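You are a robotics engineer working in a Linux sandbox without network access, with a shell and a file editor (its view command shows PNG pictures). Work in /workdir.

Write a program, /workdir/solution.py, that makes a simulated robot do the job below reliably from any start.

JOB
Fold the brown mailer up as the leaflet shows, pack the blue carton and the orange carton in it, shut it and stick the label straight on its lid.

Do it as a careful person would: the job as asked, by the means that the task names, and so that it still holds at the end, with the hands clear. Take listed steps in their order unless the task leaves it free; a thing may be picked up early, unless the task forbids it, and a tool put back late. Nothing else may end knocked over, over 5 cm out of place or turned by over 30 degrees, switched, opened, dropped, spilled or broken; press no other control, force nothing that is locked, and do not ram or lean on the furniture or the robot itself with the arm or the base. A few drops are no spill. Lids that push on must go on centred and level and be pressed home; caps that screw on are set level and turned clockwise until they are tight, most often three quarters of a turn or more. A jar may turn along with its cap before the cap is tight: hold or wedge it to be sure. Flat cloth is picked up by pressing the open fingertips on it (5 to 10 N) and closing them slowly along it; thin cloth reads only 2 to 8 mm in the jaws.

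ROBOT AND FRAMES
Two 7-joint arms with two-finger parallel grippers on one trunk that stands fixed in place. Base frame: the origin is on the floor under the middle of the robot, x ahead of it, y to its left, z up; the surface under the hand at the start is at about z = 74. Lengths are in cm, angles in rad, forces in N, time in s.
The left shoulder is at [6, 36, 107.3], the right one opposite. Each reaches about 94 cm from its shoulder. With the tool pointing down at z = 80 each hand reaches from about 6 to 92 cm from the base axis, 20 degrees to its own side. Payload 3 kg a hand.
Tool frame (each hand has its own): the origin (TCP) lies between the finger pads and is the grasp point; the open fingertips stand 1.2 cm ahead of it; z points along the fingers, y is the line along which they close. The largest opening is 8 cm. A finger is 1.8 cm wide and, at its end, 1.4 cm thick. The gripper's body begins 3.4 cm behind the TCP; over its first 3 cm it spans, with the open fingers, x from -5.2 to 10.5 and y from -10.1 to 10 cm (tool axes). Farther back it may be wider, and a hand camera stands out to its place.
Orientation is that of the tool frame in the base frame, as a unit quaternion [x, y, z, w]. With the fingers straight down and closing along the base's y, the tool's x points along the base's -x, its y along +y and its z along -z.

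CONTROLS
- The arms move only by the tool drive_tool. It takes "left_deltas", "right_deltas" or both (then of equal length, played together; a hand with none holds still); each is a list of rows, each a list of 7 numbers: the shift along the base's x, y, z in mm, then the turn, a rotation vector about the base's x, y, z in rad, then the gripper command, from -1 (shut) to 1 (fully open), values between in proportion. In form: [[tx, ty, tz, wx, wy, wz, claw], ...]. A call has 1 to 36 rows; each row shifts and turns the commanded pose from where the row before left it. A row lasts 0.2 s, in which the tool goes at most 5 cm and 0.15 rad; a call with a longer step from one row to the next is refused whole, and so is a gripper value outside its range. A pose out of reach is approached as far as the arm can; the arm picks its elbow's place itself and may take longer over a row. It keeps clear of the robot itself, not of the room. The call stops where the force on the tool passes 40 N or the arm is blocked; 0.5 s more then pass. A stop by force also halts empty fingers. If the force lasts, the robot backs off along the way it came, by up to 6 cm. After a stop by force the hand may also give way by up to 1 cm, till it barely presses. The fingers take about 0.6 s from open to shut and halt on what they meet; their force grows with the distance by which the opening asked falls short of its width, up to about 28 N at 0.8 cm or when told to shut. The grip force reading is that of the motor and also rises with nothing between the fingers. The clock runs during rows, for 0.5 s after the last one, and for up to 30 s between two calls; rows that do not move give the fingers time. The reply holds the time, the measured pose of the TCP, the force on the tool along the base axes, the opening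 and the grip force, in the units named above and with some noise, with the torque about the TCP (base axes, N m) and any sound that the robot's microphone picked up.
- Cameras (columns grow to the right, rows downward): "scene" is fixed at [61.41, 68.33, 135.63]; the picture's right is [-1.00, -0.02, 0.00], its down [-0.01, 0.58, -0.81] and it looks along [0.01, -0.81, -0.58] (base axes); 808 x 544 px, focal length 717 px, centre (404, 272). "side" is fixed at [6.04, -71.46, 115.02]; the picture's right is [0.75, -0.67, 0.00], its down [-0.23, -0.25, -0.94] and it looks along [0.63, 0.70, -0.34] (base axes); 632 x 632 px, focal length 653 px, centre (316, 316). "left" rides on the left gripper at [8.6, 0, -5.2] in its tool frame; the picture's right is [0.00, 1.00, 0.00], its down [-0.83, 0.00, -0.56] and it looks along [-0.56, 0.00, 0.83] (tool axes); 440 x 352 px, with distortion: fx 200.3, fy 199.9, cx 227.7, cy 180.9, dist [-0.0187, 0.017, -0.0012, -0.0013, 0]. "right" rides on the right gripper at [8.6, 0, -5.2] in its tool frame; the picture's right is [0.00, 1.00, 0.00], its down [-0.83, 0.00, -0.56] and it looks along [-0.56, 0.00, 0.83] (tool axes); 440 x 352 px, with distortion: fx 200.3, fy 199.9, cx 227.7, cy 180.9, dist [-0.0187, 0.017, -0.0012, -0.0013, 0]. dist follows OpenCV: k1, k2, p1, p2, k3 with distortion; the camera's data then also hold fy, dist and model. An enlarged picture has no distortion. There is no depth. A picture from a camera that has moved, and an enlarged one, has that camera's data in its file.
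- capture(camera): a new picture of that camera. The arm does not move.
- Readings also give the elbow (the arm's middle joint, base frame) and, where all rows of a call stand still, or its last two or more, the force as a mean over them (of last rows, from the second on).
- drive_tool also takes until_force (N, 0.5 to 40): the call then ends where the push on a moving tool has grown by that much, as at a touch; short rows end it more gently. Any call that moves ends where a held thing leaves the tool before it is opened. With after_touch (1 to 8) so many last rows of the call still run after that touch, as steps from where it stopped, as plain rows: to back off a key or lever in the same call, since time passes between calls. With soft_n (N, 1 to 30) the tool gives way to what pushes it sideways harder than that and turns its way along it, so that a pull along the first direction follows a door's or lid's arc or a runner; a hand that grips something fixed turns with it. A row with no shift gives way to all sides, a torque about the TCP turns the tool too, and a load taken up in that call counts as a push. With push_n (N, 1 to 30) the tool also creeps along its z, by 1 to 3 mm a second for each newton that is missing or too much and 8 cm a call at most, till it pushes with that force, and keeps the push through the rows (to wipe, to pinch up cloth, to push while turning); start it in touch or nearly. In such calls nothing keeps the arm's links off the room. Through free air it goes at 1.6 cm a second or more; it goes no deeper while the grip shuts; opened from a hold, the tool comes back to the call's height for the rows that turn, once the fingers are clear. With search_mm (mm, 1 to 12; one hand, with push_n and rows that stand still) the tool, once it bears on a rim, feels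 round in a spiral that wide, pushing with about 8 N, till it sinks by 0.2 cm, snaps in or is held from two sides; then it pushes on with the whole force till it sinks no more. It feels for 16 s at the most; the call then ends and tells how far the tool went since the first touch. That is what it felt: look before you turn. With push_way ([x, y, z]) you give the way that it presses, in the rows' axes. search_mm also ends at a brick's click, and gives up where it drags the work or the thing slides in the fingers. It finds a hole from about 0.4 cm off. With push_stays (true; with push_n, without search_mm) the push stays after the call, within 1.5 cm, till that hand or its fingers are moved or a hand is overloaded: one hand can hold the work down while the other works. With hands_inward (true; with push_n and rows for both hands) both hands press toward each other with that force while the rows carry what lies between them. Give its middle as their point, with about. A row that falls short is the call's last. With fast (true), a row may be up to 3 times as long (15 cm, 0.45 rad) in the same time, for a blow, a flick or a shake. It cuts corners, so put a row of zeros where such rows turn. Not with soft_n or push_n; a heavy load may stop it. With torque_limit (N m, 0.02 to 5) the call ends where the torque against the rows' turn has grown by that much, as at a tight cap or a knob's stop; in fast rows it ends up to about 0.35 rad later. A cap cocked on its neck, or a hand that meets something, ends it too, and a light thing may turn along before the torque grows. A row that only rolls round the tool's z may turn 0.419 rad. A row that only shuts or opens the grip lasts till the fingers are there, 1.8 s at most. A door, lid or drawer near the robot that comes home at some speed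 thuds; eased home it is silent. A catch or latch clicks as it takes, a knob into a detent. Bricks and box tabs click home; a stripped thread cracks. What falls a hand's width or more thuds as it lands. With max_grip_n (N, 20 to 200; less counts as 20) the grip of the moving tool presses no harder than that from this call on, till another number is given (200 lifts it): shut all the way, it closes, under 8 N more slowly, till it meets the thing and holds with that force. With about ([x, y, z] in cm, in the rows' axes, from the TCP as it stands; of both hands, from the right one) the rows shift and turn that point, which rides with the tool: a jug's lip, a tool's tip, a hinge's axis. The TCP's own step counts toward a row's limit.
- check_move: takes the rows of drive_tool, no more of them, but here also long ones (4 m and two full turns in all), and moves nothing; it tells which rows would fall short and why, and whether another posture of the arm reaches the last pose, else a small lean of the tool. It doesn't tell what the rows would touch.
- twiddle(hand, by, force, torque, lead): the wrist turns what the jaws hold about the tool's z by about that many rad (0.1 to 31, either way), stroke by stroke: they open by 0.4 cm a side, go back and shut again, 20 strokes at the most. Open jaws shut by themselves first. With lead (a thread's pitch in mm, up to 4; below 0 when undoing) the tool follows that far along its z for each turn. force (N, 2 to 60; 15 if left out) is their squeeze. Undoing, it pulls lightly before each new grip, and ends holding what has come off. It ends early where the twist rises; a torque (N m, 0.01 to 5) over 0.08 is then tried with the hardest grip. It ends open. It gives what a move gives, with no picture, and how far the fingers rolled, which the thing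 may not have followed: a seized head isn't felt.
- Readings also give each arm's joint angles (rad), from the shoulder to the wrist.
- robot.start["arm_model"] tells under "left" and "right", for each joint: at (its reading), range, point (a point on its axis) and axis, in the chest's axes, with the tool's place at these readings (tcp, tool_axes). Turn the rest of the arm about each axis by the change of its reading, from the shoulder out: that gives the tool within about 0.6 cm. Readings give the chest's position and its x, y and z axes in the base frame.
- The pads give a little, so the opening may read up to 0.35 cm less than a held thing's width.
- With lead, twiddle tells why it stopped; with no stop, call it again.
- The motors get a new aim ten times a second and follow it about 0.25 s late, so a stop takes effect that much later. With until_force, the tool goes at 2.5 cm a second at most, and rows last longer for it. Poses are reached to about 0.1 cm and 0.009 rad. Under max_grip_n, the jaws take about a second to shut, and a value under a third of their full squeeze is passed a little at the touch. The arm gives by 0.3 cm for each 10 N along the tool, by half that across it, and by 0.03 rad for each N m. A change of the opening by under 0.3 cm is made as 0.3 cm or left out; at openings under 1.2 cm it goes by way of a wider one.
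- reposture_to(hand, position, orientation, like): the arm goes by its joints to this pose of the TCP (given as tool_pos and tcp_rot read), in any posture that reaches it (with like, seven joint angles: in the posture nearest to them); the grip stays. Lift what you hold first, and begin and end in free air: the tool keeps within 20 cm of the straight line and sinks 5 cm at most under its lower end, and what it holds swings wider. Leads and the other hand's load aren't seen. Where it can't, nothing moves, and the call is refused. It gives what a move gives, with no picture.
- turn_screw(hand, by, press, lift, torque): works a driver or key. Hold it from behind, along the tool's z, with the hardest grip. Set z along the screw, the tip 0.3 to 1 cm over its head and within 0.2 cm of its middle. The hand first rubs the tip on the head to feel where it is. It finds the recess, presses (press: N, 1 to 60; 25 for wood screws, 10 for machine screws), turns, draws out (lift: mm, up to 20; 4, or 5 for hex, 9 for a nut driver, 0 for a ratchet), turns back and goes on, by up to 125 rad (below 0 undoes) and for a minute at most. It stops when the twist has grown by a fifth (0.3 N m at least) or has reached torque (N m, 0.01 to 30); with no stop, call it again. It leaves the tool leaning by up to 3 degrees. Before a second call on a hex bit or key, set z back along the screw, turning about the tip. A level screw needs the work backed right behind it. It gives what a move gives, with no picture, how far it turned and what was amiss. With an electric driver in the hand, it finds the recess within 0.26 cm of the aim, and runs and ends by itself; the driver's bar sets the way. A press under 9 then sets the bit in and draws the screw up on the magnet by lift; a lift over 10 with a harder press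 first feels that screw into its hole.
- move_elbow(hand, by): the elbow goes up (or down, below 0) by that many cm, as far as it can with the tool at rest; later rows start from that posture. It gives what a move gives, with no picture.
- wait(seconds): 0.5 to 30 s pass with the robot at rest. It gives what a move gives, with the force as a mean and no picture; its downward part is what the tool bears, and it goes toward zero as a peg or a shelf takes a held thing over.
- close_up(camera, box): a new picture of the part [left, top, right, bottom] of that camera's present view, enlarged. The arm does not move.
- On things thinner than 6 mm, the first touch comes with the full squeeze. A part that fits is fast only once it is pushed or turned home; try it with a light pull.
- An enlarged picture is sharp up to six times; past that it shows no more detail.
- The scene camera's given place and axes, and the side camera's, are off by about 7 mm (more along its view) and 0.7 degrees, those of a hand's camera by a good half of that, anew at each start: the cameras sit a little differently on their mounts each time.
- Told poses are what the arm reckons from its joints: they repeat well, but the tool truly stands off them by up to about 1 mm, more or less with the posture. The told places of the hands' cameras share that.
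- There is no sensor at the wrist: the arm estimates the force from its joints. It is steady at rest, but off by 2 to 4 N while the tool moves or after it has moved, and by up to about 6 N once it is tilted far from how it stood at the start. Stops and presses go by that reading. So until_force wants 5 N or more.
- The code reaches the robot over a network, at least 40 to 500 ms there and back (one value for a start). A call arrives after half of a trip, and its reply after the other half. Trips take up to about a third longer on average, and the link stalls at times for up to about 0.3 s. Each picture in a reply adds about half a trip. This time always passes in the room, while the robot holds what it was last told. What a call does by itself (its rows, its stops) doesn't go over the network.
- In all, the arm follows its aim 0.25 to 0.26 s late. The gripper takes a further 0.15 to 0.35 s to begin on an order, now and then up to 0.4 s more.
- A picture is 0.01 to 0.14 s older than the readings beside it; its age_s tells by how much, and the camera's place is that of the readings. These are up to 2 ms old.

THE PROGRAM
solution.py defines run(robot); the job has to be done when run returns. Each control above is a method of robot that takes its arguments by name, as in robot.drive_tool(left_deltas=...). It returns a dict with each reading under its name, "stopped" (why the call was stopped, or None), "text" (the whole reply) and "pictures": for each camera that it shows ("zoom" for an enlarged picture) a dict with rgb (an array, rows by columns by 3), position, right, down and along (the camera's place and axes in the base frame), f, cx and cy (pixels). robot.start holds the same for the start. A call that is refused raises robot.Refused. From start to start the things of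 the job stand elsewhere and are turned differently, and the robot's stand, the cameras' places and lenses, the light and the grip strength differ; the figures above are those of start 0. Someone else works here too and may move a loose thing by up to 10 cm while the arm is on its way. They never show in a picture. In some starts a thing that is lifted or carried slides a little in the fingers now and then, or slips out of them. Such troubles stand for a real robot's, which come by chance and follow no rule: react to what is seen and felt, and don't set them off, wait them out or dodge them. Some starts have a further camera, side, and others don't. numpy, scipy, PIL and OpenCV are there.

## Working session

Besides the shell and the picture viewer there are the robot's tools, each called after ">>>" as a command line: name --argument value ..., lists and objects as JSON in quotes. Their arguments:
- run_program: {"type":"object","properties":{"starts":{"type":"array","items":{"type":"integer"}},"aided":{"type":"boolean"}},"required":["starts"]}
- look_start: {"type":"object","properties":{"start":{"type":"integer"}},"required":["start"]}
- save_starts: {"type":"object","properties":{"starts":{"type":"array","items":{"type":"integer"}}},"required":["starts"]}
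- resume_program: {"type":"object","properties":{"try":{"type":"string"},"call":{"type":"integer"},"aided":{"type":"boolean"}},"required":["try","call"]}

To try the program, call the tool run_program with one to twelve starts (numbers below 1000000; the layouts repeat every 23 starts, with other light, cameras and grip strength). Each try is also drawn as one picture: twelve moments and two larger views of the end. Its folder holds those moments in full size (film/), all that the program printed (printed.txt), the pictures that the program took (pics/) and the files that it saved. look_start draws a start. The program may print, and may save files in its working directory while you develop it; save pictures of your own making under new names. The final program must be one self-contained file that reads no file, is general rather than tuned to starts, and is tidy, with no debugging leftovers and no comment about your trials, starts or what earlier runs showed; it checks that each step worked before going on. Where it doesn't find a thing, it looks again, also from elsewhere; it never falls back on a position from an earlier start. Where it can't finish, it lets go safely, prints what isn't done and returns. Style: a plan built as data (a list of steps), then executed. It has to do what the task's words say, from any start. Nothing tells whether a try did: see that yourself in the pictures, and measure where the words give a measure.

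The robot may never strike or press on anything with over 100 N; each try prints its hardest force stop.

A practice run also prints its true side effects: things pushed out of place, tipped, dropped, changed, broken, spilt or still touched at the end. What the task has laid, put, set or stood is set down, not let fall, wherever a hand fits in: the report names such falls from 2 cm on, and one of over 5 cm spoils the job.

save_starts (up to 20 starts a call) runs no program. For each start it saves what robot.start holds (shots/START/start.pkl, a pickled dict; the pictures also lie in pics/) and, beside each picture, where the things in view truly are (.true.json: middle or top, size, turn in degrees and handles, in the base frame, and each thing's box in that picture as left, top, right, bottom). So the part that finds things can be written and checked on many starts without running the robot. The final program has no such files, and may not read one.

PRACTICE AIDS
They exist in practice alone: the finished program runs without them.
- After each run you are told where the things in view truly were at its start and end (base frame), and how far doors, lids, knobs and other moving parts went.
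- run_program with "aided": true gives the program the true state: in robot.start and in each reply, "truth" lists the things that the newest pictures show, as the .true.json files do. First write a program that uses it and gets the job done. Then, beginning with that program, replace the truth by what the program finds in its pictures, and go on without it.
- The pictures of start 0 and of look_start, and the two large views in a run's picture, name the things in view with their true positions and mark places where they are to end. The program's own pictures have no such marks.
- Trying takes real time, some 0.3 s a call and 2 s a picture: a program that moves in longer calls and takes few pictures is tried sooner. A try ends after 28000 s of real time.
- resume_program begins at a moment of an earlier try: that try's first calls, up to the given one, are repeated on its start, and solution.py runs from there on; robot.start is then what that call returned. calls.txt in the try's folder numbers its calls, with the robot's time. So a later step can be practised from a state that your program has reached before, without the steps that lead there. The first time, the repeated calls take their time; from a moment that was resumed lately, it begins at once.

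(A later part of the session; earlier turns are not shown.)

```bash
cd /workdir; cat src/p8.py
```

```text
# ---------------------------------------------------------------- the job

TABLE_HEIGHT = 74.0
HOME_X = 63.0
CARTON_SLOTS = {"blue": -4.0, "orange": 2.5}
LABEL_X = 3.0
SIDE_CREASES = ("outer", "top", "inner")
TUCKING = ((46, 87), (50, 90), (54, 98), (58, 107), (62, 114), (65, 114), (68, 108), (72, 102))


class Job:
    """What is known of the things on the table, and the actions that fold and pack the mailer."""

    def __init__(self, robot):
        self.robot, self.arms = robot, Arms(robot)
        self.mounts, self.views, self.overviews = {}, [], 0
        self.box, self.cartons, self.label = {}, {}, None
        self.table = self.obstacles = self.keep_out = None
        self.places, self.clicks_before = {}, {}
        self.parked, self.packed, self.locked = set(), set(), set()

    # ------------------------------------------------ moving in the mailer's frame

    def move(self, hand, way, other_way=None, **options):
        """Move one hand, or both, through right-hand poses of the mailer's frame."""
        frame, ways = Frame(**self.box), {hand: way, OTHER[hand]: other_way}
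        self.arms.move({hand: [frame.pose(pose.on(hand)) for pose in way]
                        for hand, way in ways.items() if way}, **options)

    def here(self, hand):
        return Frame(**self.box).local_pose(self.arms.aim[hand]).on(hand)

    def go_home(self):
        """Both hands go up, out and to where their cameras see the mailer."""
        middle = Frame(**self.box).point(SPIN_CENTRE)[1] if self.box else 0
        frame, ways = Frame(HOME_X, np.clip(middle, -26, 10), TABLE_HEIGHT, FACING), {}
        for hand in HANDS:
            now = frame.local_pose(self.arms.aim[hand]).on(hand)
            raised = now.level(max(now.at[2], 14))
            ways[hand] = [frame.pose(pose.on(hand))
                          for pose in (raised, raised.shifted(x=max(20 - raised.at[0], 0)), HOME)]
        try:
            self.arms.move(ways, dwell=0.2)
        except Trouble:
            self.let_go()
            for hand in HANDS:
                self.arms.reposture(hand, ways[hand][-1])
            self.arms.move({hand: way[-1:] for hand, way in ways.items()}, dwell=0.2)
        for hand in HANDS:
            self.arms.settle(hand)
            self.arms.square_elbow(hand)

    def let_go(self):
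        """Lower a held carton, open fingers that hold something, and draw each low hand back."""
        self.arms.settle("right")
        if self.holds_carton():
            self.arms.feel("right", self.arms.aim["right"].level(TABLE_HEIGHT + 1), 2.5)
        for hand in HANDS:
            self.arms.settle(hand)
            now = self.arms.pose(hand)
            if now.at[2] < TABLE_HEIGHT + 18:
                gap = min(now.gap + 1.5, 8) if now.gap > 0.15 else 0
                with suppress(Trouble):
                    self.arms.move({hand: [now.opened(gap)]}, dwell=0.6)
                    self.arms.move({hand: [Pose(now.at - 8 * now.rot.apply(Z), now.rot, gap)]}, 8)
                self.arms.settle(hand)

    def hold_down(self, hand, pose, force=16):
        self.confirm(hand)
        self.land(hand, pose, force)

    def land(self, hand, pose, force):
        """Land the open fingertips on the card and keep it pressed to the table."""
        self.move(hand, [pose.shifted(z=0.6)], speed=8)
        self.arms.feel(hand, Frame(**self.box).pose(pose.shifted(z=-0.6).on(hand)))
        self.arms.press(hand, force, 1)

    def take_wall(self, hand, grip, other_way=None):
        """Come from above and in front, and shut the fingers on the front wall."""
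        before = grip.shifted(y=-2).opened(6)
        self.move(hand, [before.shifted(x=8, z=12), before.shifted(z=7)], other_way)
        self.confirm(hand)
        self.move(hand, [before, grip.opened(2)], speed=10)
        self.move(hand, [grip], dwell=0.2)
        if not 0.08 < self.arms.pose(hand).gap < 0.7:
            raise Trouble("the front wall is not between the fingers")

    def leave_wall(self, hand):
        grip = self.here(hand).opened(2)
        self.move(hand, [grip], dwell=0.4)
        self.move(hand, [grip.shifted(y=-0.3, z=3.2), grip.shifted(y=-2, z=7)], speed=12)

    # ------------------------------------------------ looking

    def capture(self, camera):
        self.arms.call(self.robot.capture, camera=camera)
        return View(camera, self.arms.reading["pictures"][camera], self.mounts.get(camera, np.zeros(6)))

    def overview(self):
        """Pictures of the whole table from several places, each time from new ones."""
        views = [self.capture("scene")]
        sway = (0, 8, -8)[self.overviews % 3]
        self.overviews += 1
        for x, y, z, yaw, lean in ((48, 26, 35, 0, 0), (60, 28, 33, 45, 0), (63, 21, 32, 100, 12)):
            self.arms.move({hand: [Pose(vec(x + sway / 2, sway - 5 - s * y, TABLE_HEIGHT + z),
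                                        attitude(s * yaw, 0, s * lean), 8)] for hand, s in SIGN.items()},
                           dwell=0.2)
            views += [self.capture(hand) for hand in HANDS]
        return views

    def survey(self):
        """Find the things, the table and what is in the way, and choose where to work."""
        views = self.overview()
        self.box = find_mailer(views, dict(z=TABLE_HEIGHT, yaw=0), 180)
        self.go_home()
        views += [self.capture(hand) for hand in HANDS]
        self.calibrate(views)
        self.table, edge = find_table(views, TABLE_HEIGHT)
        around = self.table & (room_left(footprint(mailer_solids(self.box))) > 1.5)
        self.cartons = {colour: find_carton(views, colour, TABLE_HEIGHT, around) for colour in CARTON_SLOTS}
        self.label = find_label(views, TABLE_HEIGHT, around)
        cartons = footprint([block(*CARTON)(carton)[0] for carton in self.cartons.values()])
        hidden = around & (from_above(views, "table", TABLE_HEIGHT) == 0) & (room_left(cartons) > 2.5)
        self.obstacles = (ndimage.binary_opening(hidden, iterations=2)
                          | footprint(block(*LABEL, 0)(self.label) + feeder_top(self.label)))
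        site, bench, self.keep_out = choose_sites(self.box, edge, self.table, self.obstacles, self.cartons)
        self.places = dict(edge=site, bench=bench, packing=bench, closing=closing_place(site, bench, self.obstacles))

    def calibrate(self, views):
        """Fit the flat mailer, and with it the cameras' mounts, to the pictures."""
        fit, match = fit_outline(views, [view.mask("card") for view in views], mailer_solids, self.box,
                                 dict(x=2, y=2, yaw=4) | mount_errors(views, 0.4), (14, 10, 6, 4, 3, 2, 2))
        if match < 0.5:
            raise Trouble("the mailer's outline is not as expected")
        self.box = {name: fit[name] for name in self.box}
        for view in views:
            view.mount = self.mounts[view.camera] = view.mount + [fit[view.camera, i] for i in range(6)]

    def look(self):
        """Measure the mailer's place and folds; if it is not found, search the table and look again."""
        loose = [name for name in PANELS if name in self.box and name not in self.locked]
        for least in (0.55, 0.45, 0.35):
            self.go_home()
            self.views = [self.capture(hand) for hand in HANDS]
            box, match = track_mailer(self.views, self.box, loose)
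            if match > least:
                self.box = box
                return self.note_locks()
            self.box = find_mailer(self.overview(), self.box, 80 if loose else 180)
        raise Trouble("the mailer does not look as it should")

    def note_locks(self):
        """A locked side no longer moves, and with two of them neither do the front and back walls."""
        sides = [side for side in HANDS if self.side_is_locked(side)]
        self.locked = {f"{side} {name}" for side in sides for name in (*SIDE_CREASES, "front ear", "back ear")}
        self.locked |= {"front", "back"} if len(sides) == 2 else set()
        self.box.update(dict.fromkeys(self.locked, 90))

    def confirm(self, *hands):
        """Make sure, just before a touch, that the mailer is still where it was."""
        box, match = fit_mailer([self.capture(hand) for hand in hands], self.box, ())
        if match < 0.25 or not is_near(box, self.box, 0.9, 0.9, 4):
            raise Trouble("the mailer has moved")

    def is_at(self, place, along=2.2, across=4, turned=8):
        return is_near(self.box, self.places[place], along, across, turned)

    # ------------------------------------------------ cartons

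    def room(self):
        return room_left(self.obstacles | raised_panels(self.box))

    def make_room(self, carton):
        """Draw the mailer aside if the carton lies too close to its walls for the hand."""
        if (raised_panels(self.box) & (np.linalg.norm(GRID - [carton["x"], carton["y"]], axis=2) < 11)).any():
            self.places["packing"] = dict(self.places["bench"], y=self.box["y"] + 11)
            self.go_home()
            self.carry("packing")
            self.look()

    def pick(self, colour):
        """Take the carton, looking at it from close above until it is seen to stay; returns the grip."""
        for _ in range(4):
            before = self.cartons[colour]
            self.make_room(before)
            above = Frame(**before).pose(carton_grip(before, self.room())).opened(8).shifted(z=10)
            self.arms.move({"right": [above.level(self.arms.aim["right"].at[2]), above]}, dwell=0.2)
            carton = self.cartons[colour] = self.find_again(colour)
            if math.hypot(carton["x"] - before["x"], carton["y"] - before["y"]) < 2:
                grip = carton_grip(carton, self.room())
                self.grasp(Frame(**carton).pose(grip), 2.4)
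                return grip
            self.arms.move({"right": [self.arms.aim["right"].level(TABLE_HEIGHT + HOME.at[2])]})
        raise Trouble("the carton does not stay in one place")

    def pick_inside(self, colour, grip):
        """Take hold again of a carton that has slipped into the mailer."""
        self.move("right", [grip.shifted(y=-2).level(z).opened(8) for z in (20, 13)], dwell=0.2)
        x, _, _ = find_packed([self.capture("right")], colour, self.box)
        grip = grip.shifted(x=np.clip(x, -3, 3) - grip.at[0])
        self.move("right", [grip.level(8).opened(grip.gap + 1.8)])
        self.grasp(Frame(**self.box).pose(grip), 1.8)

    def grasp(self, pose, play):
        wide, tight = pose.opened(min(pose.gap + play, 8)), pose.opened(pose.gap - 0.8)
        self.arms.move({"right": [wide.shifted(z=1.8)]}, 12)
        if self.arms.feel("right", wide, 2.5):
            raise Trouble("a finger has landed on the carton")
        self.arms.move({"right": [tight]}, dwell=0.4)
        self.arms.move({"right": [tight.shifted(z=1.5)]}, 10)
        self.check_carton_held()

    def find_again(self, colour):
        """Where the carton is now, seen from the right hand or else in an overview."""
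        around = self.table & ~self.obstacles & ~footprint(mailer_solids(self.box))
        try:
            return find_carton([self.capture("right")], colour, TABLE_HEIGHT, around)
        except Trouble:
            self.go_home()
            carton = find_carton(self.overview(), colour, TABLE_HEIGHT, around)
            self.go_home()
            return carton

    def holds_carton(self):
        return self.arms.pose("right").gap > max(self.arms.aim["right"].gap + 0.3, CARTON[0] - 0.5)

    def check_carton_held(self):
        if not self.holds_carton():
            raise Trouble("the carton is not in the fingers")

    def set_down(self, pose):
        self.check_carton_held()
        self.arms.move({"right": [pose.shifted(z=1.2)]}, 8)
        self.check_carton_held()
        self.arms.feel("right", pose.shifted(z=-0.8))
        landed = self.arms.aim["right"].opened(min(pose.gap + 1.5, 8))
        self.arms.move({"right": [landed]}, dwell=0.4)
        self.arms.move({"right": [landed.shifted(z=2.5)]}, 10)

    def out_of_the_way(self, colour):
        return colour in self.parked or lies_clear(self.cartons[colour], self.keep_out)

    def park(self, colour, grip=None):
        """Put the carton on the nearest free spot that the work does not need."""
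        grip, room = grip or self.pick(colour), self.room()
        held = self.arms.aim["right"].shifted(z=1.5)
        place, _ = parking_place(colour, self.cartons, self.keep_out, self.table, room)
        goals = [Frame(**dict(place, yaw=place["yaw"] + turn)).pose(grip).opened(held.gap) for turn in (0, 180)]
        goal = max(goals, key=lambda goal: min(comfort("right", goal, room), 1) - (goal.rot * held.rot.inv()).magnitude() / 9)
        self.arms.move({"right": [held, goal.shifted(z=3)]})
        self.check_carton_held()
        self.cartons[colour] = place
        self.set_down(goal)
        self.parked.add(colour)

    def is_inside(self, colour):
        return area_seen(self.views, colour, self.box, rectangle(-7.5, 7.5, -5, 5), CARD + CARTON[2]) > 5

    def is_packed(self, colour):
        return colour in self.packed and self.is_inside(colour)

    def fetch(self, colour, goal):
        """Carry the carton low round the lid, then over the side wall to above its goal."""
        grip = self.pick(colour)
        if grip.at[2] < 2 or grip.gap > CARTON[0]:
            self.park(colour, grip)
            raise Trouble("the carton had to be laid out better first")
        held = self.here("right").level(4.8)
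        x, y, z = held.at
        self.move("right", [held, held._replace(at=vec(max(x, 25), min(y, 13), z)), goal._replace(at=vec(25, -3, z))])
        self.check_carton_held()
        self.confirm("left")
        self.move("right", [goal._replace(at=vec(20, -2, 8.7)), goal.shifted(y=-1.2).level(8.7), goal.level(7)])

    def pack(self, colour):
        """Lower the carton in where the fingers have room, and push it on to its place."""
        slot = CARTON_SLOTS[colour]
        goal = Pose(vec(np.clip(slot, -2.5, 2.5), -0.2, 2 + CARD), stance(), CARTON[0] - 0.8)
        if self.is_inside(colour):
            self.pick_inside(colour, goal.opened(CARTON[0]))
        else:
            self.fetch(colour, goal)
        self.set_down(Frame(**self.box).pose(goal))
        self.packed.add(colour)
        if slot < goal.at[0]:
            pusher = goal.opened(0).shifted(x=4.3, z=0.2)
            self.move("right", [pusher.shifted(z=2.5), pusher, pusher.shifted(x=slot + 3.65 - pusher.at[0]),
                                pusher.shifted(x=-1.5)], speed=8)
        self.move("right", [self.here("right").level(8), goal.shifted(y=-2).level(14).opened(8)])

    # ------------------------------------------------ the folds

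    def slide(self):
        """Cage the flat mailer between two fingertips and slide it toward the table's edge."""
        cage, route = choose_slide(self.box, self.places["edge"], room_left(self.obstacles))

        def poses(states, slack):
            holds = {hand: in_nook(states, *hold, slack) for hand, hold in cage.items()}
< truncated lines 300-334 >
...ip, start = wall_grip(3, self.box["front"]), behind_lid(26)
        self.take_wall("left", grip, [Pose(vec(25, 14, 16), stance(), 0), start.shifted(7, 0, 4)])
        self.move("left", [grip.turned(about(Y, tilt), 20 * X) for tilt in (6, 12, 17)],
                  [start.shifted(x=6)], speed=8, dwell=0.4)
        self.box.update({"back": 42, "lid": 5, "left wing": 0, "right wing": 5})
        self.move("right", [start], speed=8)
        resting = grip.turned(about(X, 13), vec(0, -FLOOR_EDGE, -0.2))
        self.move("left", [resting], speed=5, dwell=0.2)
        self.move("left", [resting.opened(3)], dwell=0.4)
        self.move("left", [resting.opened(3).shifted(y=-1.5).level(10), ON_FLOOR.shifted(z=9)], speed=15)
        self.move("left", [ON_FLOOR.shifted(z=2.2)], speed=10)
        self.arms.feel("left", Frame(**self.box).pose(ON_FLOOR.shifted(z=-0.6).on("left")))
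        self.arms.press("left", 16, 1.4)
        self.move("right", [*map(behind_lid, steps(26, 92, 9))], speed=10, dwell=2)
        self.move("right", [*map(behind_lid, steps(92, 36, 10)), behind_lid(34).shifted(x=8)], speed=12)
        self.arms.ease_off("left")

    def fold_back(self):
        """Bend the back wall over by the lid and press it down, so that it springs back to upright."""
        first = max(self.box["back"] + self.box.get("lid", 0) / 2 - 14, 28)
        start = behind_lid(first)
        self.move("left", [ON_FLAP.shifted(z=10), ON_FLAP.shifted(z=5)],
                  [Pose(vec(26, 12, 18), stance(), 0), start.shifted(9, 0, 2)])
        self.hold_down("left", ON_FLAP, 20)
        self.box.update({"back": 86, "left back ear": -15, "right back ear": -15})
        self.move("right", [start.shifted(x=5), *map(behind_lid, steps(first, 145, 8))], speed=9)
        self.move("right", [*map(over_back_wall, (143, 151, 160))], speed=3, dwell=7)
        self.move("right", [over_back_wall(140), *map(behind_lid, steps(130, 68, 10)), behind_lid(66).shifted(9, 0, 2)],
                  speed=12)
        self.arms.ease_off("left")

    def carry(self, place):
        """Draw the mailer to one of its places by the front wall."""
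        hand, grip = "right" if self.box["y"] > -17 else "left", wall_grip(3, self.box["front"])
        self.take_wall(hand, grip)
        self.move(hand, [grip.shifted(z=0.3)], speed=5)
        self.box.update(self.places[place])
        self.move(hand, [grip.shifted(z=0.3), grip], speed=10, spin=20)
        self.leave_wall(hand)

    def fold_ears(self, hand):
        """Sweep this side's ears inward, well past square, while the other hand holds its flap."""
        walls = {end: np.clip(self.box[name], 78, 88) for end, name in ((1, "back"), (-1, "front"))}
        start = on_ear(1, -30, walls[1])
        self.move(hand, [Pose(vec(24, 6, 18), stance(30, 15), 8), start.shifted(5, 0, 9)],
                  [ON_FLAP.shifted(z=10), ON_FLAP.shifted(z=5)])
        self.hold_down(OTHER[hand], ON_FLAP)
        self.box.update({f"{hand} back ear": 86, f"{hand} front ear": 86})
        self.move(hand, [start.shifted(x=5), start.shifted(x=2.5), start], speed=12)
        self.move(hand, [on_ear(1, fold, walls[1]) for fold in steps(0, 150, 13)], speed=6, dwell=5)
        rest, start = on_ear(1, 78, walls[1]), on_ear(-1, -28, walls[-1])
        self.move(hand, [on_ear(1, fold, walls[1]) for fold in steps(150, 78, 18)]
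                  + [rest.shifted(0, -0.5, 2), rest.shifted(1, -1.5, 7)], speed=12)
        self.move(hand, [start.shifted(0, -1, 8), start.shifted(y=-1), start])
        self.move(hand, [on_ear(-1, fold, walls[-1]) for fold in steps(-28, 145, 12)], speed=7, dwell=5)
        self.move(hand, [on_ear(-1, fold, walls[-1]) for fold in steps(145, 70, 18)]
                  + [on_ear(-1, 70, walls[-1]).shifted(z=8)], speed=12)
        self.arms.ease_off(OTHER[hand])

    def side_turn(self, hand):
        """How far the side flap's three creases are folded in all."""
        return sum(self.box.get(f"{hand} {name}", 0) for name in SIDE_CREASES)

    def has_clicked(self, hand):
        return self.arms.clicks > self.clicks_before.get(hand, math.inf)

    def side_is_locked(self, hand):
        return self.has_clicked(hand) and self.side_turn(hand) > 240

    def fold_side(self, hand):
        """Fold the side flap over the ears, roll its inner wall down and lock it."""
        outer, turn = self.box.get(f"{hand} outer", 0), self.side_turn(hand)
        self.take_wall(OTHER[hand], SIDE_GRIP)
        if turn < 240:
            self.clicks_before[hand] = self.arms.clicks
            if self.side_is_locked(OTHER[hand]) or self.box.get("lid", 0) > 2:
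                self.nudge_lid(hand, -1, 38)
            else:
                self.nudge_lid(hand, 1, 20)
        self.box.update({f"{hand} {name}": 90 for name in SIDE_CREASES})
        if turn < 100:
            self.hook_flap(hand, (outer + turn) / 2)
        if turn < 240:
            start = flap_roll(80)
            self.move(hand, [start.shifted(4, 0, 4), start.shifted(4, 0, -1.2), start.shifted(-2, 0, -0.5),
                             *map(flap_roll, steps(115, 150, 12))], speed=12)
            self.move(hand, [flap_roll(turn) for turn in steps(150, 240, 7)], speed=5)
        else:
            self.move(hand, [astride_side(8.3, 0, 4).level(12), astride_side(8.3, 0, 4)], speed=12)
        self.lock_side(hand)

    def nudge_lid(self, hand, way, lean):
        """Push the lid forward, which rights the back wall, or backward, out of a flap's way."""
        start = lid_nudge(way, -28)
        self.move(hand, [start.shifted(10, 0, 4), start.shifted(8, 0, 2), start])
        self.move(hand, [lid_nudge(way, angle) for angle in steps(-28, lean, 12)], speed=8, dwell=2)
        self.move(hand, [lid_nudge(way, angle) for angle in steps(lean, -15, 18)]
                  + [lid_nudge(way, -15).shifted(10, 0, 2)], speed=14)

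    def hook_flap(self, hand, first):
        """Tilt the mailer to get a finger under the side flap, and bend the flap over the ears."""
        tilt, pivot = max(14 - first, 0), 9 if self.side_is_locked(OTHER[hand]) else 20

        def finger(turn, angle):
            return flap_hook(turn).turned(about(Y, -angle), -pivot * X)

        def holder(angle):
            return SIDE_GRIP.turned(about(Y, angle), pivot * X)

        start = finger(first, tilt)
        self.move(hand, [start.shifted(4, 0, 7), start.shifted(4, 0, 2)])
        self.move(hand, [start.shifted(4, 0, -0.5)], [holder(angle) for angle in steps(0, tilt, 5)], speed=8, dwell=0.4)
        self.move(hand, [start.shifted(z=-0.5), start], speed=8)
        shares = steps(0, 1, 0.15)[1:]
        self.move(hand, [finger(first + 55 * share, tilt * (1 - share)) for share in shares],
                  [holder(tilt * (1 - share)) for share in shares], speed=6)
        self.move(hand, [flap_hook(turn) for turn in steps(first + 55, 190, 11)], speed=7, dwell=2)
        self.move(hand, [*map(flap_hook, steps(190, 100, 18)), flap_hook(100).shifted(2, 0, 3.5)], speed=12)

    def lock_side(self, hand):
        """Press the doubled wall's tabs home; if they do not click, again with the back wall righted."""
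        holder = OTHER[hand]
        self.press_side(hand)
        if not self.has_clicked(hand):
            self.leave_wall(holder)
            start = lid_nudge(1, -28)
            self.move(holder, [start.shifted(9, -8, 4), start.shifted(8, 0, 2), start])
            self.move(holder, [lid_nudge(1, angle) for angle in steps(-28, 14, 12)], speed=6)
            self.press_side(hand)
            self.move(holder, [lid_nudge(1, -15), lid_nudge(1, -15).shifted(10, 0, 2)], speed=12)
        self.move(hand, [self.here(hand).opened(7)], dwell=0.6)
        self.move(hand, [astride_side(8.5, 0, 7).level(10)], speed=12)
        if self.here(holder).at[2] < 6:
            self.leave_wall(holder)

    def press_side(self, hand):
        """Squeeze the doubled wall while rocking it, then press it down with the palm."""
        self.move(hand, [astride_side(8.05, -2, 2.3)], speed=3, dwell=0.2)
        with suppress(Trouble):
            self.move(hand, [astride_side(8.2, 3, 1.2), astride_side(8.4, 7, 0.5), astride_side(8.5, 12, 0.3),
                             astride_side(8.5, 0, 0.3)], speed=1, spin=9)
        self.move(hand, [astride_side(8.5, 0, 0.7)], speed=3, spin=20, dwell=0.4)
        self.arms.press(hand, 28, 2.4)
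        self.arms.ease_off(hand, 0.7)

    def fold_wing(self, hand):
        """Sweep the wing forward and squeeze it against the lid."""
        start = on_wing(-25)
        self.take_wall(OTHER[hand], wall_grip(3),
                       [Pose(vec(27, 6, 22), stance(0, 20), 7), start.shifted(8, 0, 6)])
        self.box[f"{hand} wing"] = 85
        self.move(hand, [start.shifted(x=4), start], speed=12)
        self.move(hand, [on_wing(fold) for fold in steps(0, 135, 15)], speed=8)
        self.move(hand, [wing_squeeze(3.6), wing_squeeze(1.9)], speed=5, dwell=1.6)
        self.move(hand, [on_wing(130), on_wing(100), on_wing(70), on_wing(70).shifted(x=3)], speed=10)
        self.move(hand, [self.here(hand).shifted(x=10)], speed=15)
        self.leave_wall(OTHER[hand])

    def kink_tuck(self):
        """Take the tuck flap deep between the fingers and bend it forward."""
        fold = self.box.get("tuck", 0)
        start = tuck_grip(self.box.get("lid", 0), fold)
        self.move("left", [start.opened(8).shifted(x=10, z=7), start.opened(8).shifted(z=7)])
        self.confirm("left")
        self.box.update(lid=0, tuck=25)
        self.move("left", [start.opened(8)], speed=8)
        self.move("left", [start], dwell=0.2)
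        self.move("left", [tuck_grip(-2, angle).shifted(z=-0.3) for angle in steps(fold, 52, 9)],
                  speed=4, spin=20, dwell=2)
        self.move("left", [tuck_grip(-2, 40), tuck_grip(-2, 28)], speed=6)
        self.move("left", [tuck_grip(-2, 28).opened(8)], dwell=0.6)
        self.move("left", [tuck_grip(-2, 28).opened(8).shifted(y=-1.5, z=7)], speed=12)

    def fold_tuck(self):
        """Fold the kinked tuck flap down with the palm."""
        fold = self.box["tuck"]
        start = on_tuck_edge(self.box.get("lid", 0), fold).shifted(z=0.6)
        self.move("left", [start.shifted(x=10, z=6), start.shifted(z=6)])
        self.confirm("left")
        self.box.update(lid=2, tuck=48)
        self.move("left", [start], speed=8)
        self.move("left", [on_tuck_edge(4, angle) for angle in steps(fold + 10, 90, 9)], speed=3, dwell=1.6)
        self.move("left", [*(on_tuck_edge(4, angle) for angle in (75, 60, 45)), on_tuck_edge(4, 45).shifted(z=7)],
                  speed=10)

    def shut_lid(self):
        """Steer the tuck flap in behind the front wall, against a backstop, and press the lid home."""
        lid, fold = self.box["lid"], self.box["tuck"] - 3
        marks = [(lid + 12 * share ** 1.5, fold + (84 - fold) * share) for share in steps(0, 1, 0.34)]
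        marks += [(angle, 85) for angle in range(18, 43, 6) if angle > lid + 14]
        way = [steer(*mark, np.interp(mark[0], [0, 30], [10, 20])) for mark in marks]
        self.move("left", [way[0].shifted(8, 0.5, 5), way[0].shifted(0, 0.5, 4.2)],
                  [Pose(vec(26, 10, 18), stance(0, 20), 0), BACKSTOP.shifted(8, 3, 3), BACKSTOP.shifted(1, 2, 0)])
        self.confirm("left")
        self.box.update(lid=90, tuck=90)
        self.move("left", way, [BACKSTOP.shifted(1, 2, 0)] * min(len(way) - 1, 4) + [BACKSTOP], speed=6)
        self.move("left", [steer(angle, tuck) for angle, tuck in TUCKING if angle > marks[-1][0]], speed=3.5)
        self.move("left", [lid_push(lid) for lid in (72, 76, 80, 85, 89)], speed=5)
        self.move("left", [lid_push(89).level(12)], [BACKSTOP.shifted(1, 2, 0), BACKSTOP.shifted(10, 3, 6)], speed=10)
        thumb = Pose(vec(-1, -3.5, 6.65), stance(90), 0)
        self.move("left", [thumb.level(10), thumb], speed=6, dwell=2)

    # ------------------------------------------------ the label

    def label_is_on(self):
        return all(area_seen([view], "white", self.box, rectangle(-1, 7, -5, 5), LID_HINGE[2]) > 22
                   for view in self.views)

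    def see_label(self):
        """Look at the feeder from close above; tells whether the label lies on it."""
        above = Pose(vec(-2, -3, 14), about(X, 14) * stance(-90), 8)
        self.arms.move({"left": [Frame(**self.label).pose(above)]}, dwell=0.4)
        label = find_label_near(self.capture("left"), self.label)
        self.label = label or self.label
        return label is not None

    def take_label(self):
        """Pinch the label's overhanging end and peel it off its feeder."""
        if not self.see_label():
            self.go_home()
            self.label = find_label(self.overview(), TABLE_HEIGHT, self.table & ~raised_panels(self.box))
            self.go_home()
            if not self.see_label():
                raise Trouble("there is no label on the feeder")
        frame, before, pinched = Frame(**self.label), label_pinch(2, 2.8).shifted(y=-0.15), label_pinch(58, 0)
        for way, speed in (([before.shifted(y=-4, z=8), before.shifted(y=-4)], 22), ([before], 5),
                           ([label_pinch(22, 1.8), label_pinch(42, 1.3), label_pinch(58, 1.3)], 2), ([pinched], 2)):
            self.arms.move({"left": [*map(frame.pose, way)]}, speed, dwell=0.2)
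        self.arms.kept_shut = "left"
        self.arms.move({"left": [frame.pose(pinched.shifted(y=y, z=z)) for y, z in ((-0.4, 2.5), (-1.4, 5.5), (-3.4, 8.5))]}, 3)
        if self.see_label():
            self.arms.kept_shut = None
            raise Trouble("the label is still on its feeder")

    def stick_label(self):
        """Lay the label from its free end, hold it down, let go and press it on."""
        if not self.arms.kept_shut:
            self.take_label()
        laid = label_laying(1, -LABEL_X, 7.7)
        start = label_laying(0, -LABEL_X, 7.7)
        self.move("left", [Pose(vec(0, -3, 21), stance(90), 0), start.shifted(z=6)],
                  [dab(LABEL_X, 2.5).shifted(16, 6, 10)])
        self.confirm("left", "right")
        self.move("left", [start.shifted(z=1)], speed=8)
        self.move("left", [start, laid], speed=3)
        hold = dab(LABEL_X, 2.3)
        self.move("right", [hold.shifted(6, 3, 4), hold.shifted(z=1)])
        self.move("right", [hold.shifted(z=-0.25)], speed=2, dwell=0.6)
        opened, self.arms.kept_shut = laid.shifted(0, 0.55, 0.45).opened(1.4), None
        self.move("left", [opened], speed=2, dwell=0.6)
        self.move("left", [opened.shifted(y=-3.5)], speed=2)
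        self.move("left", [opened.shifted(0, -8, 5), HOME.opened(0)], speed=15)
        for x, y in ((0, 0), (0, -2.6), (-1.4, -2.6), (1.4, -2.6), (1.4, 2.6), (-1.4, 2.6)):
            press = dab(LABEL_X + x, y)
            self.move("right", [self.here("right").shifted(z=1), press.shifted(z=0.7), press.shifted(z=-0.3)],
                      speed=5, dwell=0.4)
```

```bash
cd /workdir; cat src/p1.py src/p5.py src/p6.py src/p9.py
```

```text
"""Fold a mailer box, pack two cartons in it, shut it and stick a label on its lid.

Lengths are in cm, angles in degrees. Most hand poses are written in the frame of
the thing that is worked on. The mailer's frame has its origin on the table under
the middle of the floor panel, x to the right along the long side, y toward the
lid and z up. Poses are written for the right hand and mirrored for the left one.
"""
import math
import re
from collections import namedtuple
from contextlib import suppress
from functools import partial
from itertools import product

import cv2
import numpy as np
from scipy import ndimage
from scipy.spatial.transform import Rotation

HANDS = ("left", "right")
SIGN = {"left": -1, "right": 1}
OTHER = {"left": "right", "right": "left"}
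X, Y, Z = np.eye(3)


class Trouble(Exception):
    """A step did not come out as it should."""


# ---------------------------------------------------------------- frames and poses

def vec(*values):
    return np.array(values, float)


def cos_sin(angle):
    return math.cos(math.radians(angle)), math.sin(math.radians(angle))


def wrap(angle, period=360):
    return (angle + period / 2) % period - period / 2


def about(axis, angle):
    return Rotation.from_rotvec(np.asarray(axis) * math.radians(angle))


def steps(first, last, stride):
    """Evenly spaced values from first to last, at most a stride apart."""
    return np.linspace(first, last, 1 + max(1, math.ceil(abs(last - first) / stride)))


def is_near(state, place, along, across, turned):
    return (abs(state["x"] - place["x"]) < along and abs(state["y"] - place["y"]) < across
            and abs(wrap(state["yaw"] - place["yaw"])) < turned)


def attitude(yaw=0, lean_x=0, lean_y=0):
    """A downward hand turned by yaw, its wrist leaning toward the base's x and y."""
    lean = Rotation.from_rotvec(np.radians([-lean_y, lean_x, 0]))
    return lean * about(Z, yaw) * about(Y, 180)


def yaw_and_lean(hand, rot):
    """The arguments of attitude, with the yaw on the branch this hand's wrist can take."""
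    up = -rot.apply(Z)
    across = math.hypot(up[0], up[1])
    lean = up[:2] / max(across, 1e-12) * math.degrees(math.atan2(across, up[2]))
    ahead = -(Rotation.from_rotvec(np.radians([lean[1], -lean[0], 0])) * rot).apply(X)
    middle = 65 * SIGN[hand]
    return vec(middle + wrap(math.degrees(math.atan2(ahead[1], ahead[0])) - middle), *lean)


class Pose(namedtuple("Pose", "at rot gap")):
    """Place and orientation of the tool, and the opening of its fingers."""

    def shifted(self, x=0, y=0, z=0):
        return self._replace(at=self.at + vec(x, y, z))

    def level(self, z):
        return self._replace(at=vec(self.at[0], self.at[1], z))

    def opened(self, gap):
        return self._replace(gap=gap)

    def turned(self, turn, pivot):
        return Pose(pivot + turn.apply(self.at - pivot), turn * self.rot, self.gap)

    def on(self, hand):
        """A right-hand pose as it is for this hand."""
        if hand == "right":
            return self
        flip = np.diag([-1.0, 1, 1])
        rot = Rotation.from_matrix(flip @ self.rot.as_matrix() @ np.diag([1.0, -1, 1]))
        return Pose(flip @ self.at, rot, self.gap)


class Frame:
    """An upright frame, given by the x, y, z and yaw of a thing's state."""

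    def __init__(self, x, y, z, yaw, **_):
        self.origin, self.turn = vec(x, y, z), about(Z, yaw)

    def point(self, points):
        return self.origin + self.turn.apply(points)

    def local_point(self, points):
        return self.turn.inv().apply(points - self.origin)

    def pose(self, pose):
        return Pose(self.point(pose.at), self.turn * pose.rot, pose.gap)

    def local_pose(self, pose):
        return Pose(self.local_point(pose.at), self.turn.inv() * pose.rot, pose.gap)



# ---------------------------------------------------------------- the arms

ROW_TIME = 0.2
ROWS_PER_CALL = 36


def shoulder(hand):
    return vec(6, -36 * SIGN[hand])


def spare_reach(hand, pose):
    """How much farther from the shoulder the wrist could go."""
    x, y, z = pose.rot.inv().apply(vec(*shoulder(hand), 107.3) - pose.at).T
    return 71.9 - np.hypot(np.hypot(x, y) - 8.8, z + 21)


def blend(hand, first, last, share):
    """A pose on the way between two poses; the fingers take their last opening at once."""
    start, end = yaw_and_lean(hand, first.rot), yaw_and_lean(hand, last.rot)
    return Pose(first.at + (last.at - first.at) * share,
                attitude(*(start + (end - start) * share)), last.gap)


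def duration(hand, first, last, speed, spin):
    turns = [blend(hand, first, last, share).rot for share in np.linspace(0, 1, 7)]
    sharpest = max((b * a.inv()).magnitude() for a, b in zip(turns, turns[1:]))
    return max(np.linalg.norm(last.at - first.at) / speed, math.degrees(sharpest) * 6 / spin)


def row(first, last):
    shift, turn = (last.at - first.at) * 10, (last.rot * first.rot.inv()).as_rotvec()
    return [float(value) for value in (*shift, *turn, np.clip(last.gap / 4 - 1, -1, 1))]


class Arms:
    """Takes the hands through poses of the base frame and keeps the newest readings."""

    def __init__(self, robot):
        self.robot, self.reading, self.clicks = robot, robot.start, 0
        self.aim = {hand: self.pose(hand) for hand in HANDS}
        self.kept_shut = None

    def pose(self, hand):
        return Pose(vec(*self.reading[f"{hand}_tool_pos"]),
                    Rotation.from_quat(self.reading[f"{hand}_tcp_rot"]),
                    self.reading[f"{hand}_grip_width"])

    def settle(self, hand):
        """Count the next rows from where the hand really is."""
        self.aim[hand] = self.pose(hand).opened(self.aim[hand].gap)

    def call(self, control, **arguments):
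        """Run one control; returns why it ended early, if it did."""
        try:
            reply = control(**arguments)
        except self.robot.Refused as refusal:
            raise Trouble(f"the robot refused: {refusal}") from None
        self.reading = {**self.reading, **reply}
        self.clicks += str(reply.get("heard")).count("click")
        return reply["stopped"] or ("a pose is out of reach" if "out of reach" in reply["text"] else None)

    def move(self, ways, speed=22, spin=42, dwell=0, **options):
        """Take each hand through its list of poses, the hands keeping step with each other."""
        ways = {hand: [pose.opened(0) for pose in way] if hand == self.kept_shut else way
                for hand, way in ways.items()}
        track = [{hand: self.aim[hand] for hand in ways}]
        for index in range(max(map(len, ways.values()))):
            legs = {hand: (hand, track[-1][hand], way[min(index, len(way) - 1)])
                    for hand, way in ways.items()}
            seconds = max(duration(*leg, speed, spin) for leg in legs.values())
            track += [{hand: blend(*leg, share) for hand, leg in legs.items()}
                      for share in steps(0, 1, ROW_TIME / max(seconds, 1e-3))[1:]]
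        track += track[-1:] * round(dwell / ROW_TIME)
        for first in range(0, len(track) - 1, ROWS_PER_CALL):
            part = track[first:first + ROWS_PER_CALL + 1]
            rows = {f"{hand}_deltas": [row(a[hand], b[hand]) for a, b in zip(part, part[1:])]
                    for hand in ways}
            stop = self.call(self.robot.drive_tool, **rows, **options)
            self.aim.update(part[-1])
            if stop:
                for hand in ways:
                    self.settle(hand)
                if "left the tool" not in stop:
                    raise Trouble(stop)
                rest = track[first + int(re.search(r"row (\d+)", stop)[1]):]
                self.move({hand: [poses[hand] for poses in rest] for hand in ways},
                          speed, spin, **options)
                return

    def feel(self, hand, goal, speed=1.5):
        """Move toward the goal until the hand meets something; tells whether it did."""
        try:
            self.move({hand: [goal]}, speed, until_force=6)
        except Trouble:
            return True
        return False

    def press(self, hand, force, seconds, way=-Z):
        """Push with this force, and keep pushing after the call."""
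        rows = [row(self.aim[hand], self.aim[hand])] * min(round(seconds / ROW_TIME), ROWS_PER_CALL)
        stop = self.call(self.robot.drive_tool, **{f"{hand}_deltas": rows}, push_n=force,
                         push_way=[float(part) for part in way], push_stays=True)
        self.settle(hand)
        if stop:
            raise Trouble(stop)

    def ease_off(self, hand, rise=2.5):
        """End a push by lifting the hand."""
        self.move({hand: [self.aim[hand].shifted(z=rise)]}, 10, dwell=0.2)
        self.settle(hand)

    def square_elbow(self, hand):
        """Bring the elbow back over the line from shoulder to hand, if it has drifted."""
        if abs(self.reading[f"{hand}_joint angles"][2]) > 0.45:
            self.reposture(hand, self.aim[hand])

    def reposture(self, hand, pose):
        out = pose.at[:2] - shoulder(hand)
        bearing = math.atan2(out[1], out[0])
        roll = bearing - math.radians(yaw_and_lean(hand, pose.rot)[0])
        like = [SIGN[hand] * bearing, 0.2, 0, 1.95, 0, 1.0, SIGN[hand] * roll]
        self.call(self.robot.reposture_to, hand=hand, position=pose.at.tolist(),
                  orientation=pose.rot.as_quat().tolist(), like=like)
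        self.settle(hand)

# ---------------------------------------------------------------- hand poses for the folds
# All in the mailer's frame and for the right hand. A fold is 0 when flat and 90 when upright.

FLOOR_EDGE = 5.42
LID_HINGE = vec(0, 5.42, 5.43)
OUTER, INNER = -1, 1


def stance(yaw=0, out=0, back=0):
    """A downward hand, camera in front at yaw 0 and outside at 90, leaning out and back."""
    return about(Z, 90) * attitude(yaw, back, -out)


def fingertips(gap, fingers=(OUTER, INNER), thickness=1.35):
    """The corners of these fingers' end blocks, in the tool frame."""
    return np.array([(x, finger * (gap / 2 + y), z) for finger in fingers
                     for x in (-0.9, 0.9) for y in (0, thickness) for z in (-0.4, 1.2)])


def touching(point, normal, rot, gap=0, corners=None, soft=0.3):
    """The pose in which the foremost of these corners rest on a plane, near the point."""
    corners = rot.apply(fingertips(gap) if corners is None else corners)
    heights = corners @ normal
    weights = np.exp((heights.min() - heights) / soft)
    contact = weights @ corners / weights.sum()
    return Pose(point - contact + normal * (contact @ normal - heights.min()), rot, gap)


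def on_wall(end, fold, x, reach):
    """A point on the outside of the front (end -1) or back (end 1) wall, and its normal."""
    c, s = cos_sin(fold)
    normal = vec(0, end * s, -c)
    return vec(x, end * (FLOOR_EDGE + reach * c), CARD / 2 + reach * s) + normal * CARD / 2, normal


def on_lid(fold, x, reach, inward=0):
    c, s = cos_sin(fold)
    return LID_HINGE + vec(x, -reach * s - inward * c, reach * c - inward * s)


def on_card(x, y, rot):
    """Open fingertips on a panel that lies flat."""
    return touching(vec(x, y, CARD), Z, rot, 8)


HOME = Pose(vec(24, 0, 20), stance(90, out=20), 8)
SIDEWAYS = stance(-90, out=68)
ON_FLOOR = on_card(0, -0.8, stance(back=-8))
ON_FLAP = on_card(17, 0, stance(90, out=24))


def ramp(fold):
    """Closed fingers that raise the overhanging front wall from below."""
    lean = np.interp(fold, [40, 110], [25, 35])
    rot = stance(back=-lean)
    if fold < 90 - lean:
        depth = np.interp(fold, [0, 60], [2.2, 1.5])
        return Pose(on_wall(-1, fold, 3, 5.28)[0] - rot.apply([-0.9, 0, 1.2 - depth]), rot, 0)
    return touching(*on_wall(-1, fold, 3, np.interp(fold, [65, 110], [4.05, 4.2])), rot)


def wall_grip(x, fold=88, out=0):
    """Fingers shut on the front wall."""
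    c, s = cos_sin(fold)
    return Pose(vec(x, -FLOOR_EDGE - 4 * c, CARD / 2 + 4 * s),
                about(X, 90 - fold) * stance(90, out), 0)


SIDE_GRIP = wall_grip(6, out=24)


def behind_lid(fold):
    """Closed fingers that raise the back wall, first by the lid's wing, then close to the lid's hinge."""
    x, reach, swing, out, yaw = (np.interp(fold, [55, 90, 110, 125, 146], values) for values in (
        [10.4, 10, 8, 7, 6.5], [11.9, 11, 9, 7.6, 6.5], [0, 20, 30, 35, 40], [68, 65, 50, 42, 30], [-90, -50, -22, -5, 28]))
    return touching(*on_wall(1, fold, x, reach), about(Z, swing) * stance(yaw, out))


def over_back_wall(fold):
    """The same fingers on the back wall itself, once it leans far over."""
    return touching(*on_wall(1, fold, 5.5, 4.4), behind_lid(146).rot)


def on_ear(end, fold, wall):
    """A finger that sweeps the front (end -1) or back (end 1) ear inward."""
    wall = np.interp(fold, [0, 25, 75, 105, 150], [wall, 90, 88, wall + 2, wall])
    (cw, sw), (c, s) = cos_sin(wall), cos_sin(fold)
    up, inward = vec(0, end * cw, sw), vec(0, -end * sw, cw)
    along, normal = c * X + s * inward, s * X - c * inward
    if end < 0:
        rot, gap, corners = stance(0, 17, -3), 0, fingertips(0)
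        height = np.interp(fold, [30, 105, 150], [1.7, 2.6, 2.2])
    else:
        rot = stance(np.interp(fold, [0, 25, 55, 85, 145], [62, 50, 33, 23, 13]),
                     np.interp(fold, [0, 25, 55, 100], [29, 24, 15, 10]),
                     -np.interp(fold, [0, 25, 100, 145], [13, 19, 16, 18]))
        gap, corners, height = 8, fingertips(8, [OUTER]), 2.2
    point = vec(8.55, end * FLOOR_EDGE, CARD / 2) + (height + 0.7) * up + 3.6 * along
    pose = touching(point + normal * CARD / 2, normal, rot, gap, corners, 0.6)
    return pose.level(height - CARD / 2 - rot.apply(corners)[:, 2].min())


def on_flap(turn, reach, y):
    """A point on the outside of the inner wall, once that has turned so far, and its normal."""
    def heading(angle):
        c, s = cos_sin(angle)
        return vec(c, 0, s)

    outer, normal = min(turn, 90), heading(turn - 90)
    crease = vec(8.87, y, CARD / 2) + 5.2 * heading(outer) + 0.76 * heading((outer + turn) / 2)
    return crease + reach * heading(turn) + normal * CARD / 2, normal


def flap_hook(turn):
    """The outer finger under the side flap, raising it and bending it over the ears."""
    rot = stance(out=np.interp(turn, [0, 65, 110, 180], [42, 22, 18, 20]))
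    gap = np.interp(turn, [30, 90], [4.5, 2.2])
    reach = np.interp(turn, [0, 90, 130, 180], [3.7, 3.8, 3.6, 3.1])
    return touching(*on_flap(turn, reach, -0.6), rot, gap, fingertips(gap, [OUTER], 0.7))


def flap_roll(turn):
    """The inner finger rolls the inner wall down while the outer one backs the outer wall."""
    rot, gap = stance(out=np.interp(turn, [80, 120, 190, 250], [22, 14, 12, 0])), 3.0
    contact = on_flap(turn, np.interp(turn, [220, 260], [3.7, 3.05]), -0.4)
    for _ in range(6):
        pose = touching(*contact, rot, gap, fingertips(gap, [INNER]), 0.4)
        pad = (pose.at + rot.apply(fingertips(gap, [OUTER], 0.7)))[:, 0].min()
        gap = max(gap + np.interp(turn, [185, 220], [9.8, 9.1]) - pad, 4.6 if turn < 190 else 1.1)
    return pose


def astride_side(x, out, gap):
    """Fingers on both faces of a doubled side wall."""
    return Pose(vec(x, -0.4, 3.1), stance(out=out), gap)


def lid_nudge(way, lean):
    """Closed fingers that push the upright lid forward (way 1) or backward (-1) by its wing."""
    return touching(on_lid(way * lean, 9.7, 7.8, -way * CARD / 2),
                    on_lid(way * lean, 0, 0, -way) - LID_HINGE, stance(90, out=26))


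def on_wing(fold):
    """The front finger of a sideways hand, sweeping the wing forward."""
    lid = np.interp(fold, [-5, 10, 70, 100, 130], [-5, 5, 2, -6, -10])
    c, s = cos_sin(fold)
    normal = s * X - c * (on_lid(lid, 0, 0, 1) - LID_HINGE)
    point = on_lid(lid, 7.75 + 3.2 * c, 6.6, 3.2 * s) + normal * CARD / 2
    return touching(point, normal, SIDEWAYS, 7, fingertips(7, [OUTER]), 0.5)


def wing_squeeze(gap):
    """Both fingers squeeze the folded wing against the lid."""
    return Pose(vec(6.1, on_lid(-6, 0, 6.6, (gap - CARD) / 2)[1], on_wing(140).at[2]), SIDEWAYS, gap)


def on_tuck(lid, fold, reach):
    """A point on the outside of the tuck flap, and its normal."""
    c, s = cos_sin(lid + fold)
    normal = vec(0, c, s)
    return on_lid(lid, 0, 10.45) + reach * vec(0, -s, c) + normal * CARD / 2, normal


def tuck_grip(lid, fold):
    """Fingers shut on the tuck flap, their tips near its crease."""
    point, normal = on_tuck(lid, fold, 1.7)
    return Pose(point - normal * CARD / 2 - X, stance(90, back=-lid - fold), 0)


def on_tuck_edge(lid, fold):
    """The palm on the tuck flap's free edge."""
    rot = stance(90, back=-np.interp(fold, [20, 90], [0, 10]))
    return Pose(on_tuck(lid, fold, 4.7)[0] + vec(-1, 0.6, 0) + 3.55 * rot.apply(Z), rot, 8)


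def steer(lid, fold, lean=None):
    """The front fingertip on the tuck flap, the back one on the lid or, with lean, above it."""
    tip = on_tuck(lid, fold, 2.7)[0]
    span = on_lid(lid, 0, 5, -CARD / 2) - tip
    lean = math.degrees(math.atan2(-span[2], span[1])) if lean is None else lean
    gap, (c, s) = np.linalg.norm(span), cos_sin(lean)
    return Pose(tip + vec(-1, gap / 2 * c + 1.2 * s, 1.2 * c - gap / 2 * s), stance(90, back=lean), gap)


def lid_push(lid):
    """The back fingertip alone pushes the lid down."""
    return Pose(on_lid(lid, -1, 5, -CARD / 2) + vec(0, -4, 1.2), stance(90), 8)


BACKSTOP = touching(vec(5.3, 5.57, 4.1), Y, about(Z, 22) * SIDEWAYS, soft=0.1)


def label_pinch(slope, gap):
    """In the label's frame: the lower finger raises its overhanging end to this slope."""
    c, s = cos_sin(slope)
    lean = about(X, 33)
    end = vec(0, FEEDER_EDGE, 0) + (LABEL[1] / 2 + FEEDER_EDGE) * vec(0, -c, s)
    return Pose(end + lean.apply(Y) * gap / 2, lean * stance(-90), gap)


def label_laying(share, x, hang, lean=38):
    """The label's free end touches the shut lid at share 0; at 1 it lies on it."""
    c, s = cos_sin(lean)
    top, clearance = LID_HINGE[2] + CARD / 2, 1.2 * c + 1.35 * s + 0.15
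    end = LABEL[1] / 2 - 0.2
    first = vec(x, end - hang * s, top + hang * c)
    last = vec(x, end - hang + clearance / c * (1 - s), top + clearance)
    return Pose(first + (last - first) * share, about(X, lean) * stance(90), 0)


def dab(x, y):
    """Closed fingers that come from the back and side and rest on the shut lid."""
    return touching(vec(x, y, LID_HINGE[2] + CARD / 2), Z, about(Z, 35) * stance(90, out=52))

# ---------------------------------------------------------------- the plan

Step = namedtuple("Step", "title action done place tries", defaults=(None, 3))


def make_plan(job):
    """The steps in their order: the action, the test that it has been achieved, and the mailer's place for it."""
    def folded(least, *panels):
        return lambda: all(job.box.get(panel, 0) > least for panel in panels)

    plan = [Step("find the things", job.survey, lambda: bool(job.places))]
    plan += [Step(f"move the {colour} carton aside", partial(job.park, colour), partial(job.out_of_the_way, colour),
                  tries=5) for colour in CARTON_SLOTS]
    plan += [
        Step("slide the mailer to the table's edge", job.slide, partial(job.is_at, "edge", 0.9, 2.5, 4.5), tries=8),
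        Step("fold the front wall up", job.fold_front, folded(78, "front")),
        Step("raise the back wall", job.raise_back, folded(28, "back")),
        Step("fold the back wall up", job.fold_back, folded(78, "back")),
        Step("draw the mailer to the bench", partial(job.carry, "bench"), partial(job.is_at, "bench", 2, 3, 5)),
    ]
    plan += [Step(f"fold the {side} ears in", partial(job.fold_ears, side),
                  folded(62, f"{side} front ear", f"{side} back ear"), "bench") for side in HANDS[::-1]]
    plan += [Step(f"fold and lock the {side} side", partial(job.fold_side, side),
                  partial(job.side_is_locked, side), "bench") for side in HANDS]
    plan += [Step(f"pack the {colour} carton", partial(job.pack, colour), partial(job.is_packed, colour), "packing", 6)
             for colour in CARTON_SLOTS]
    plan += [Step(f"fold the {side} wing", partial(job.fold_wing, side), folded(62, f"{side} wing"), "bench")
             for side in HANDS]
    plan += [
        Step("draw the mailer to the middle", partial(job.carry, "closing"), partial(job.is_at, "closing", 2, 2.5, 7)),
        Step("kink the tuck flap", job.kink_tuck, folded(17, "tuck"), "closing"),
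        Step("fold the tuck flap", job.fold_tuck, folded(38, "tuck"), "closing"),
        Step("shut the lid", job.shut_lid, folded(82, "lid")),
        Step("stick the label on", job.stick_label, job.label_is_on),
    ]
    return plan


def carry_out(job, step):
    """Try a step until it is seen to be achieved."""
    for _ in range(step.tries):
        if step.done():
            return
        try:
            if step.place and not job.is_at(step.place):
                job.carry(step.place)
                job.look()
            step.action()
        except Trouble as trouble:
            print(f"Could not {step.title} this time: {trouble}.")
            job.let_go()
        if job.box:
            job.look()
    if not step.done():
        raise Trouble("every try has failed")


def run(robot):
    job = Job(robot)
    plan = make_plan(job)
    for number, step in enumerate(plan):
        try:
            carry_out(job, step)
        except Trouble as trouble:
            print(f"Stopped: {trouble}. Not done: {'; '.join(step.title for step in plan[number:])}.")
            with suppress(Trouble):
                job.let_go()
            return
    print("The mailer is folded, packed, shut and labelled.")
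```

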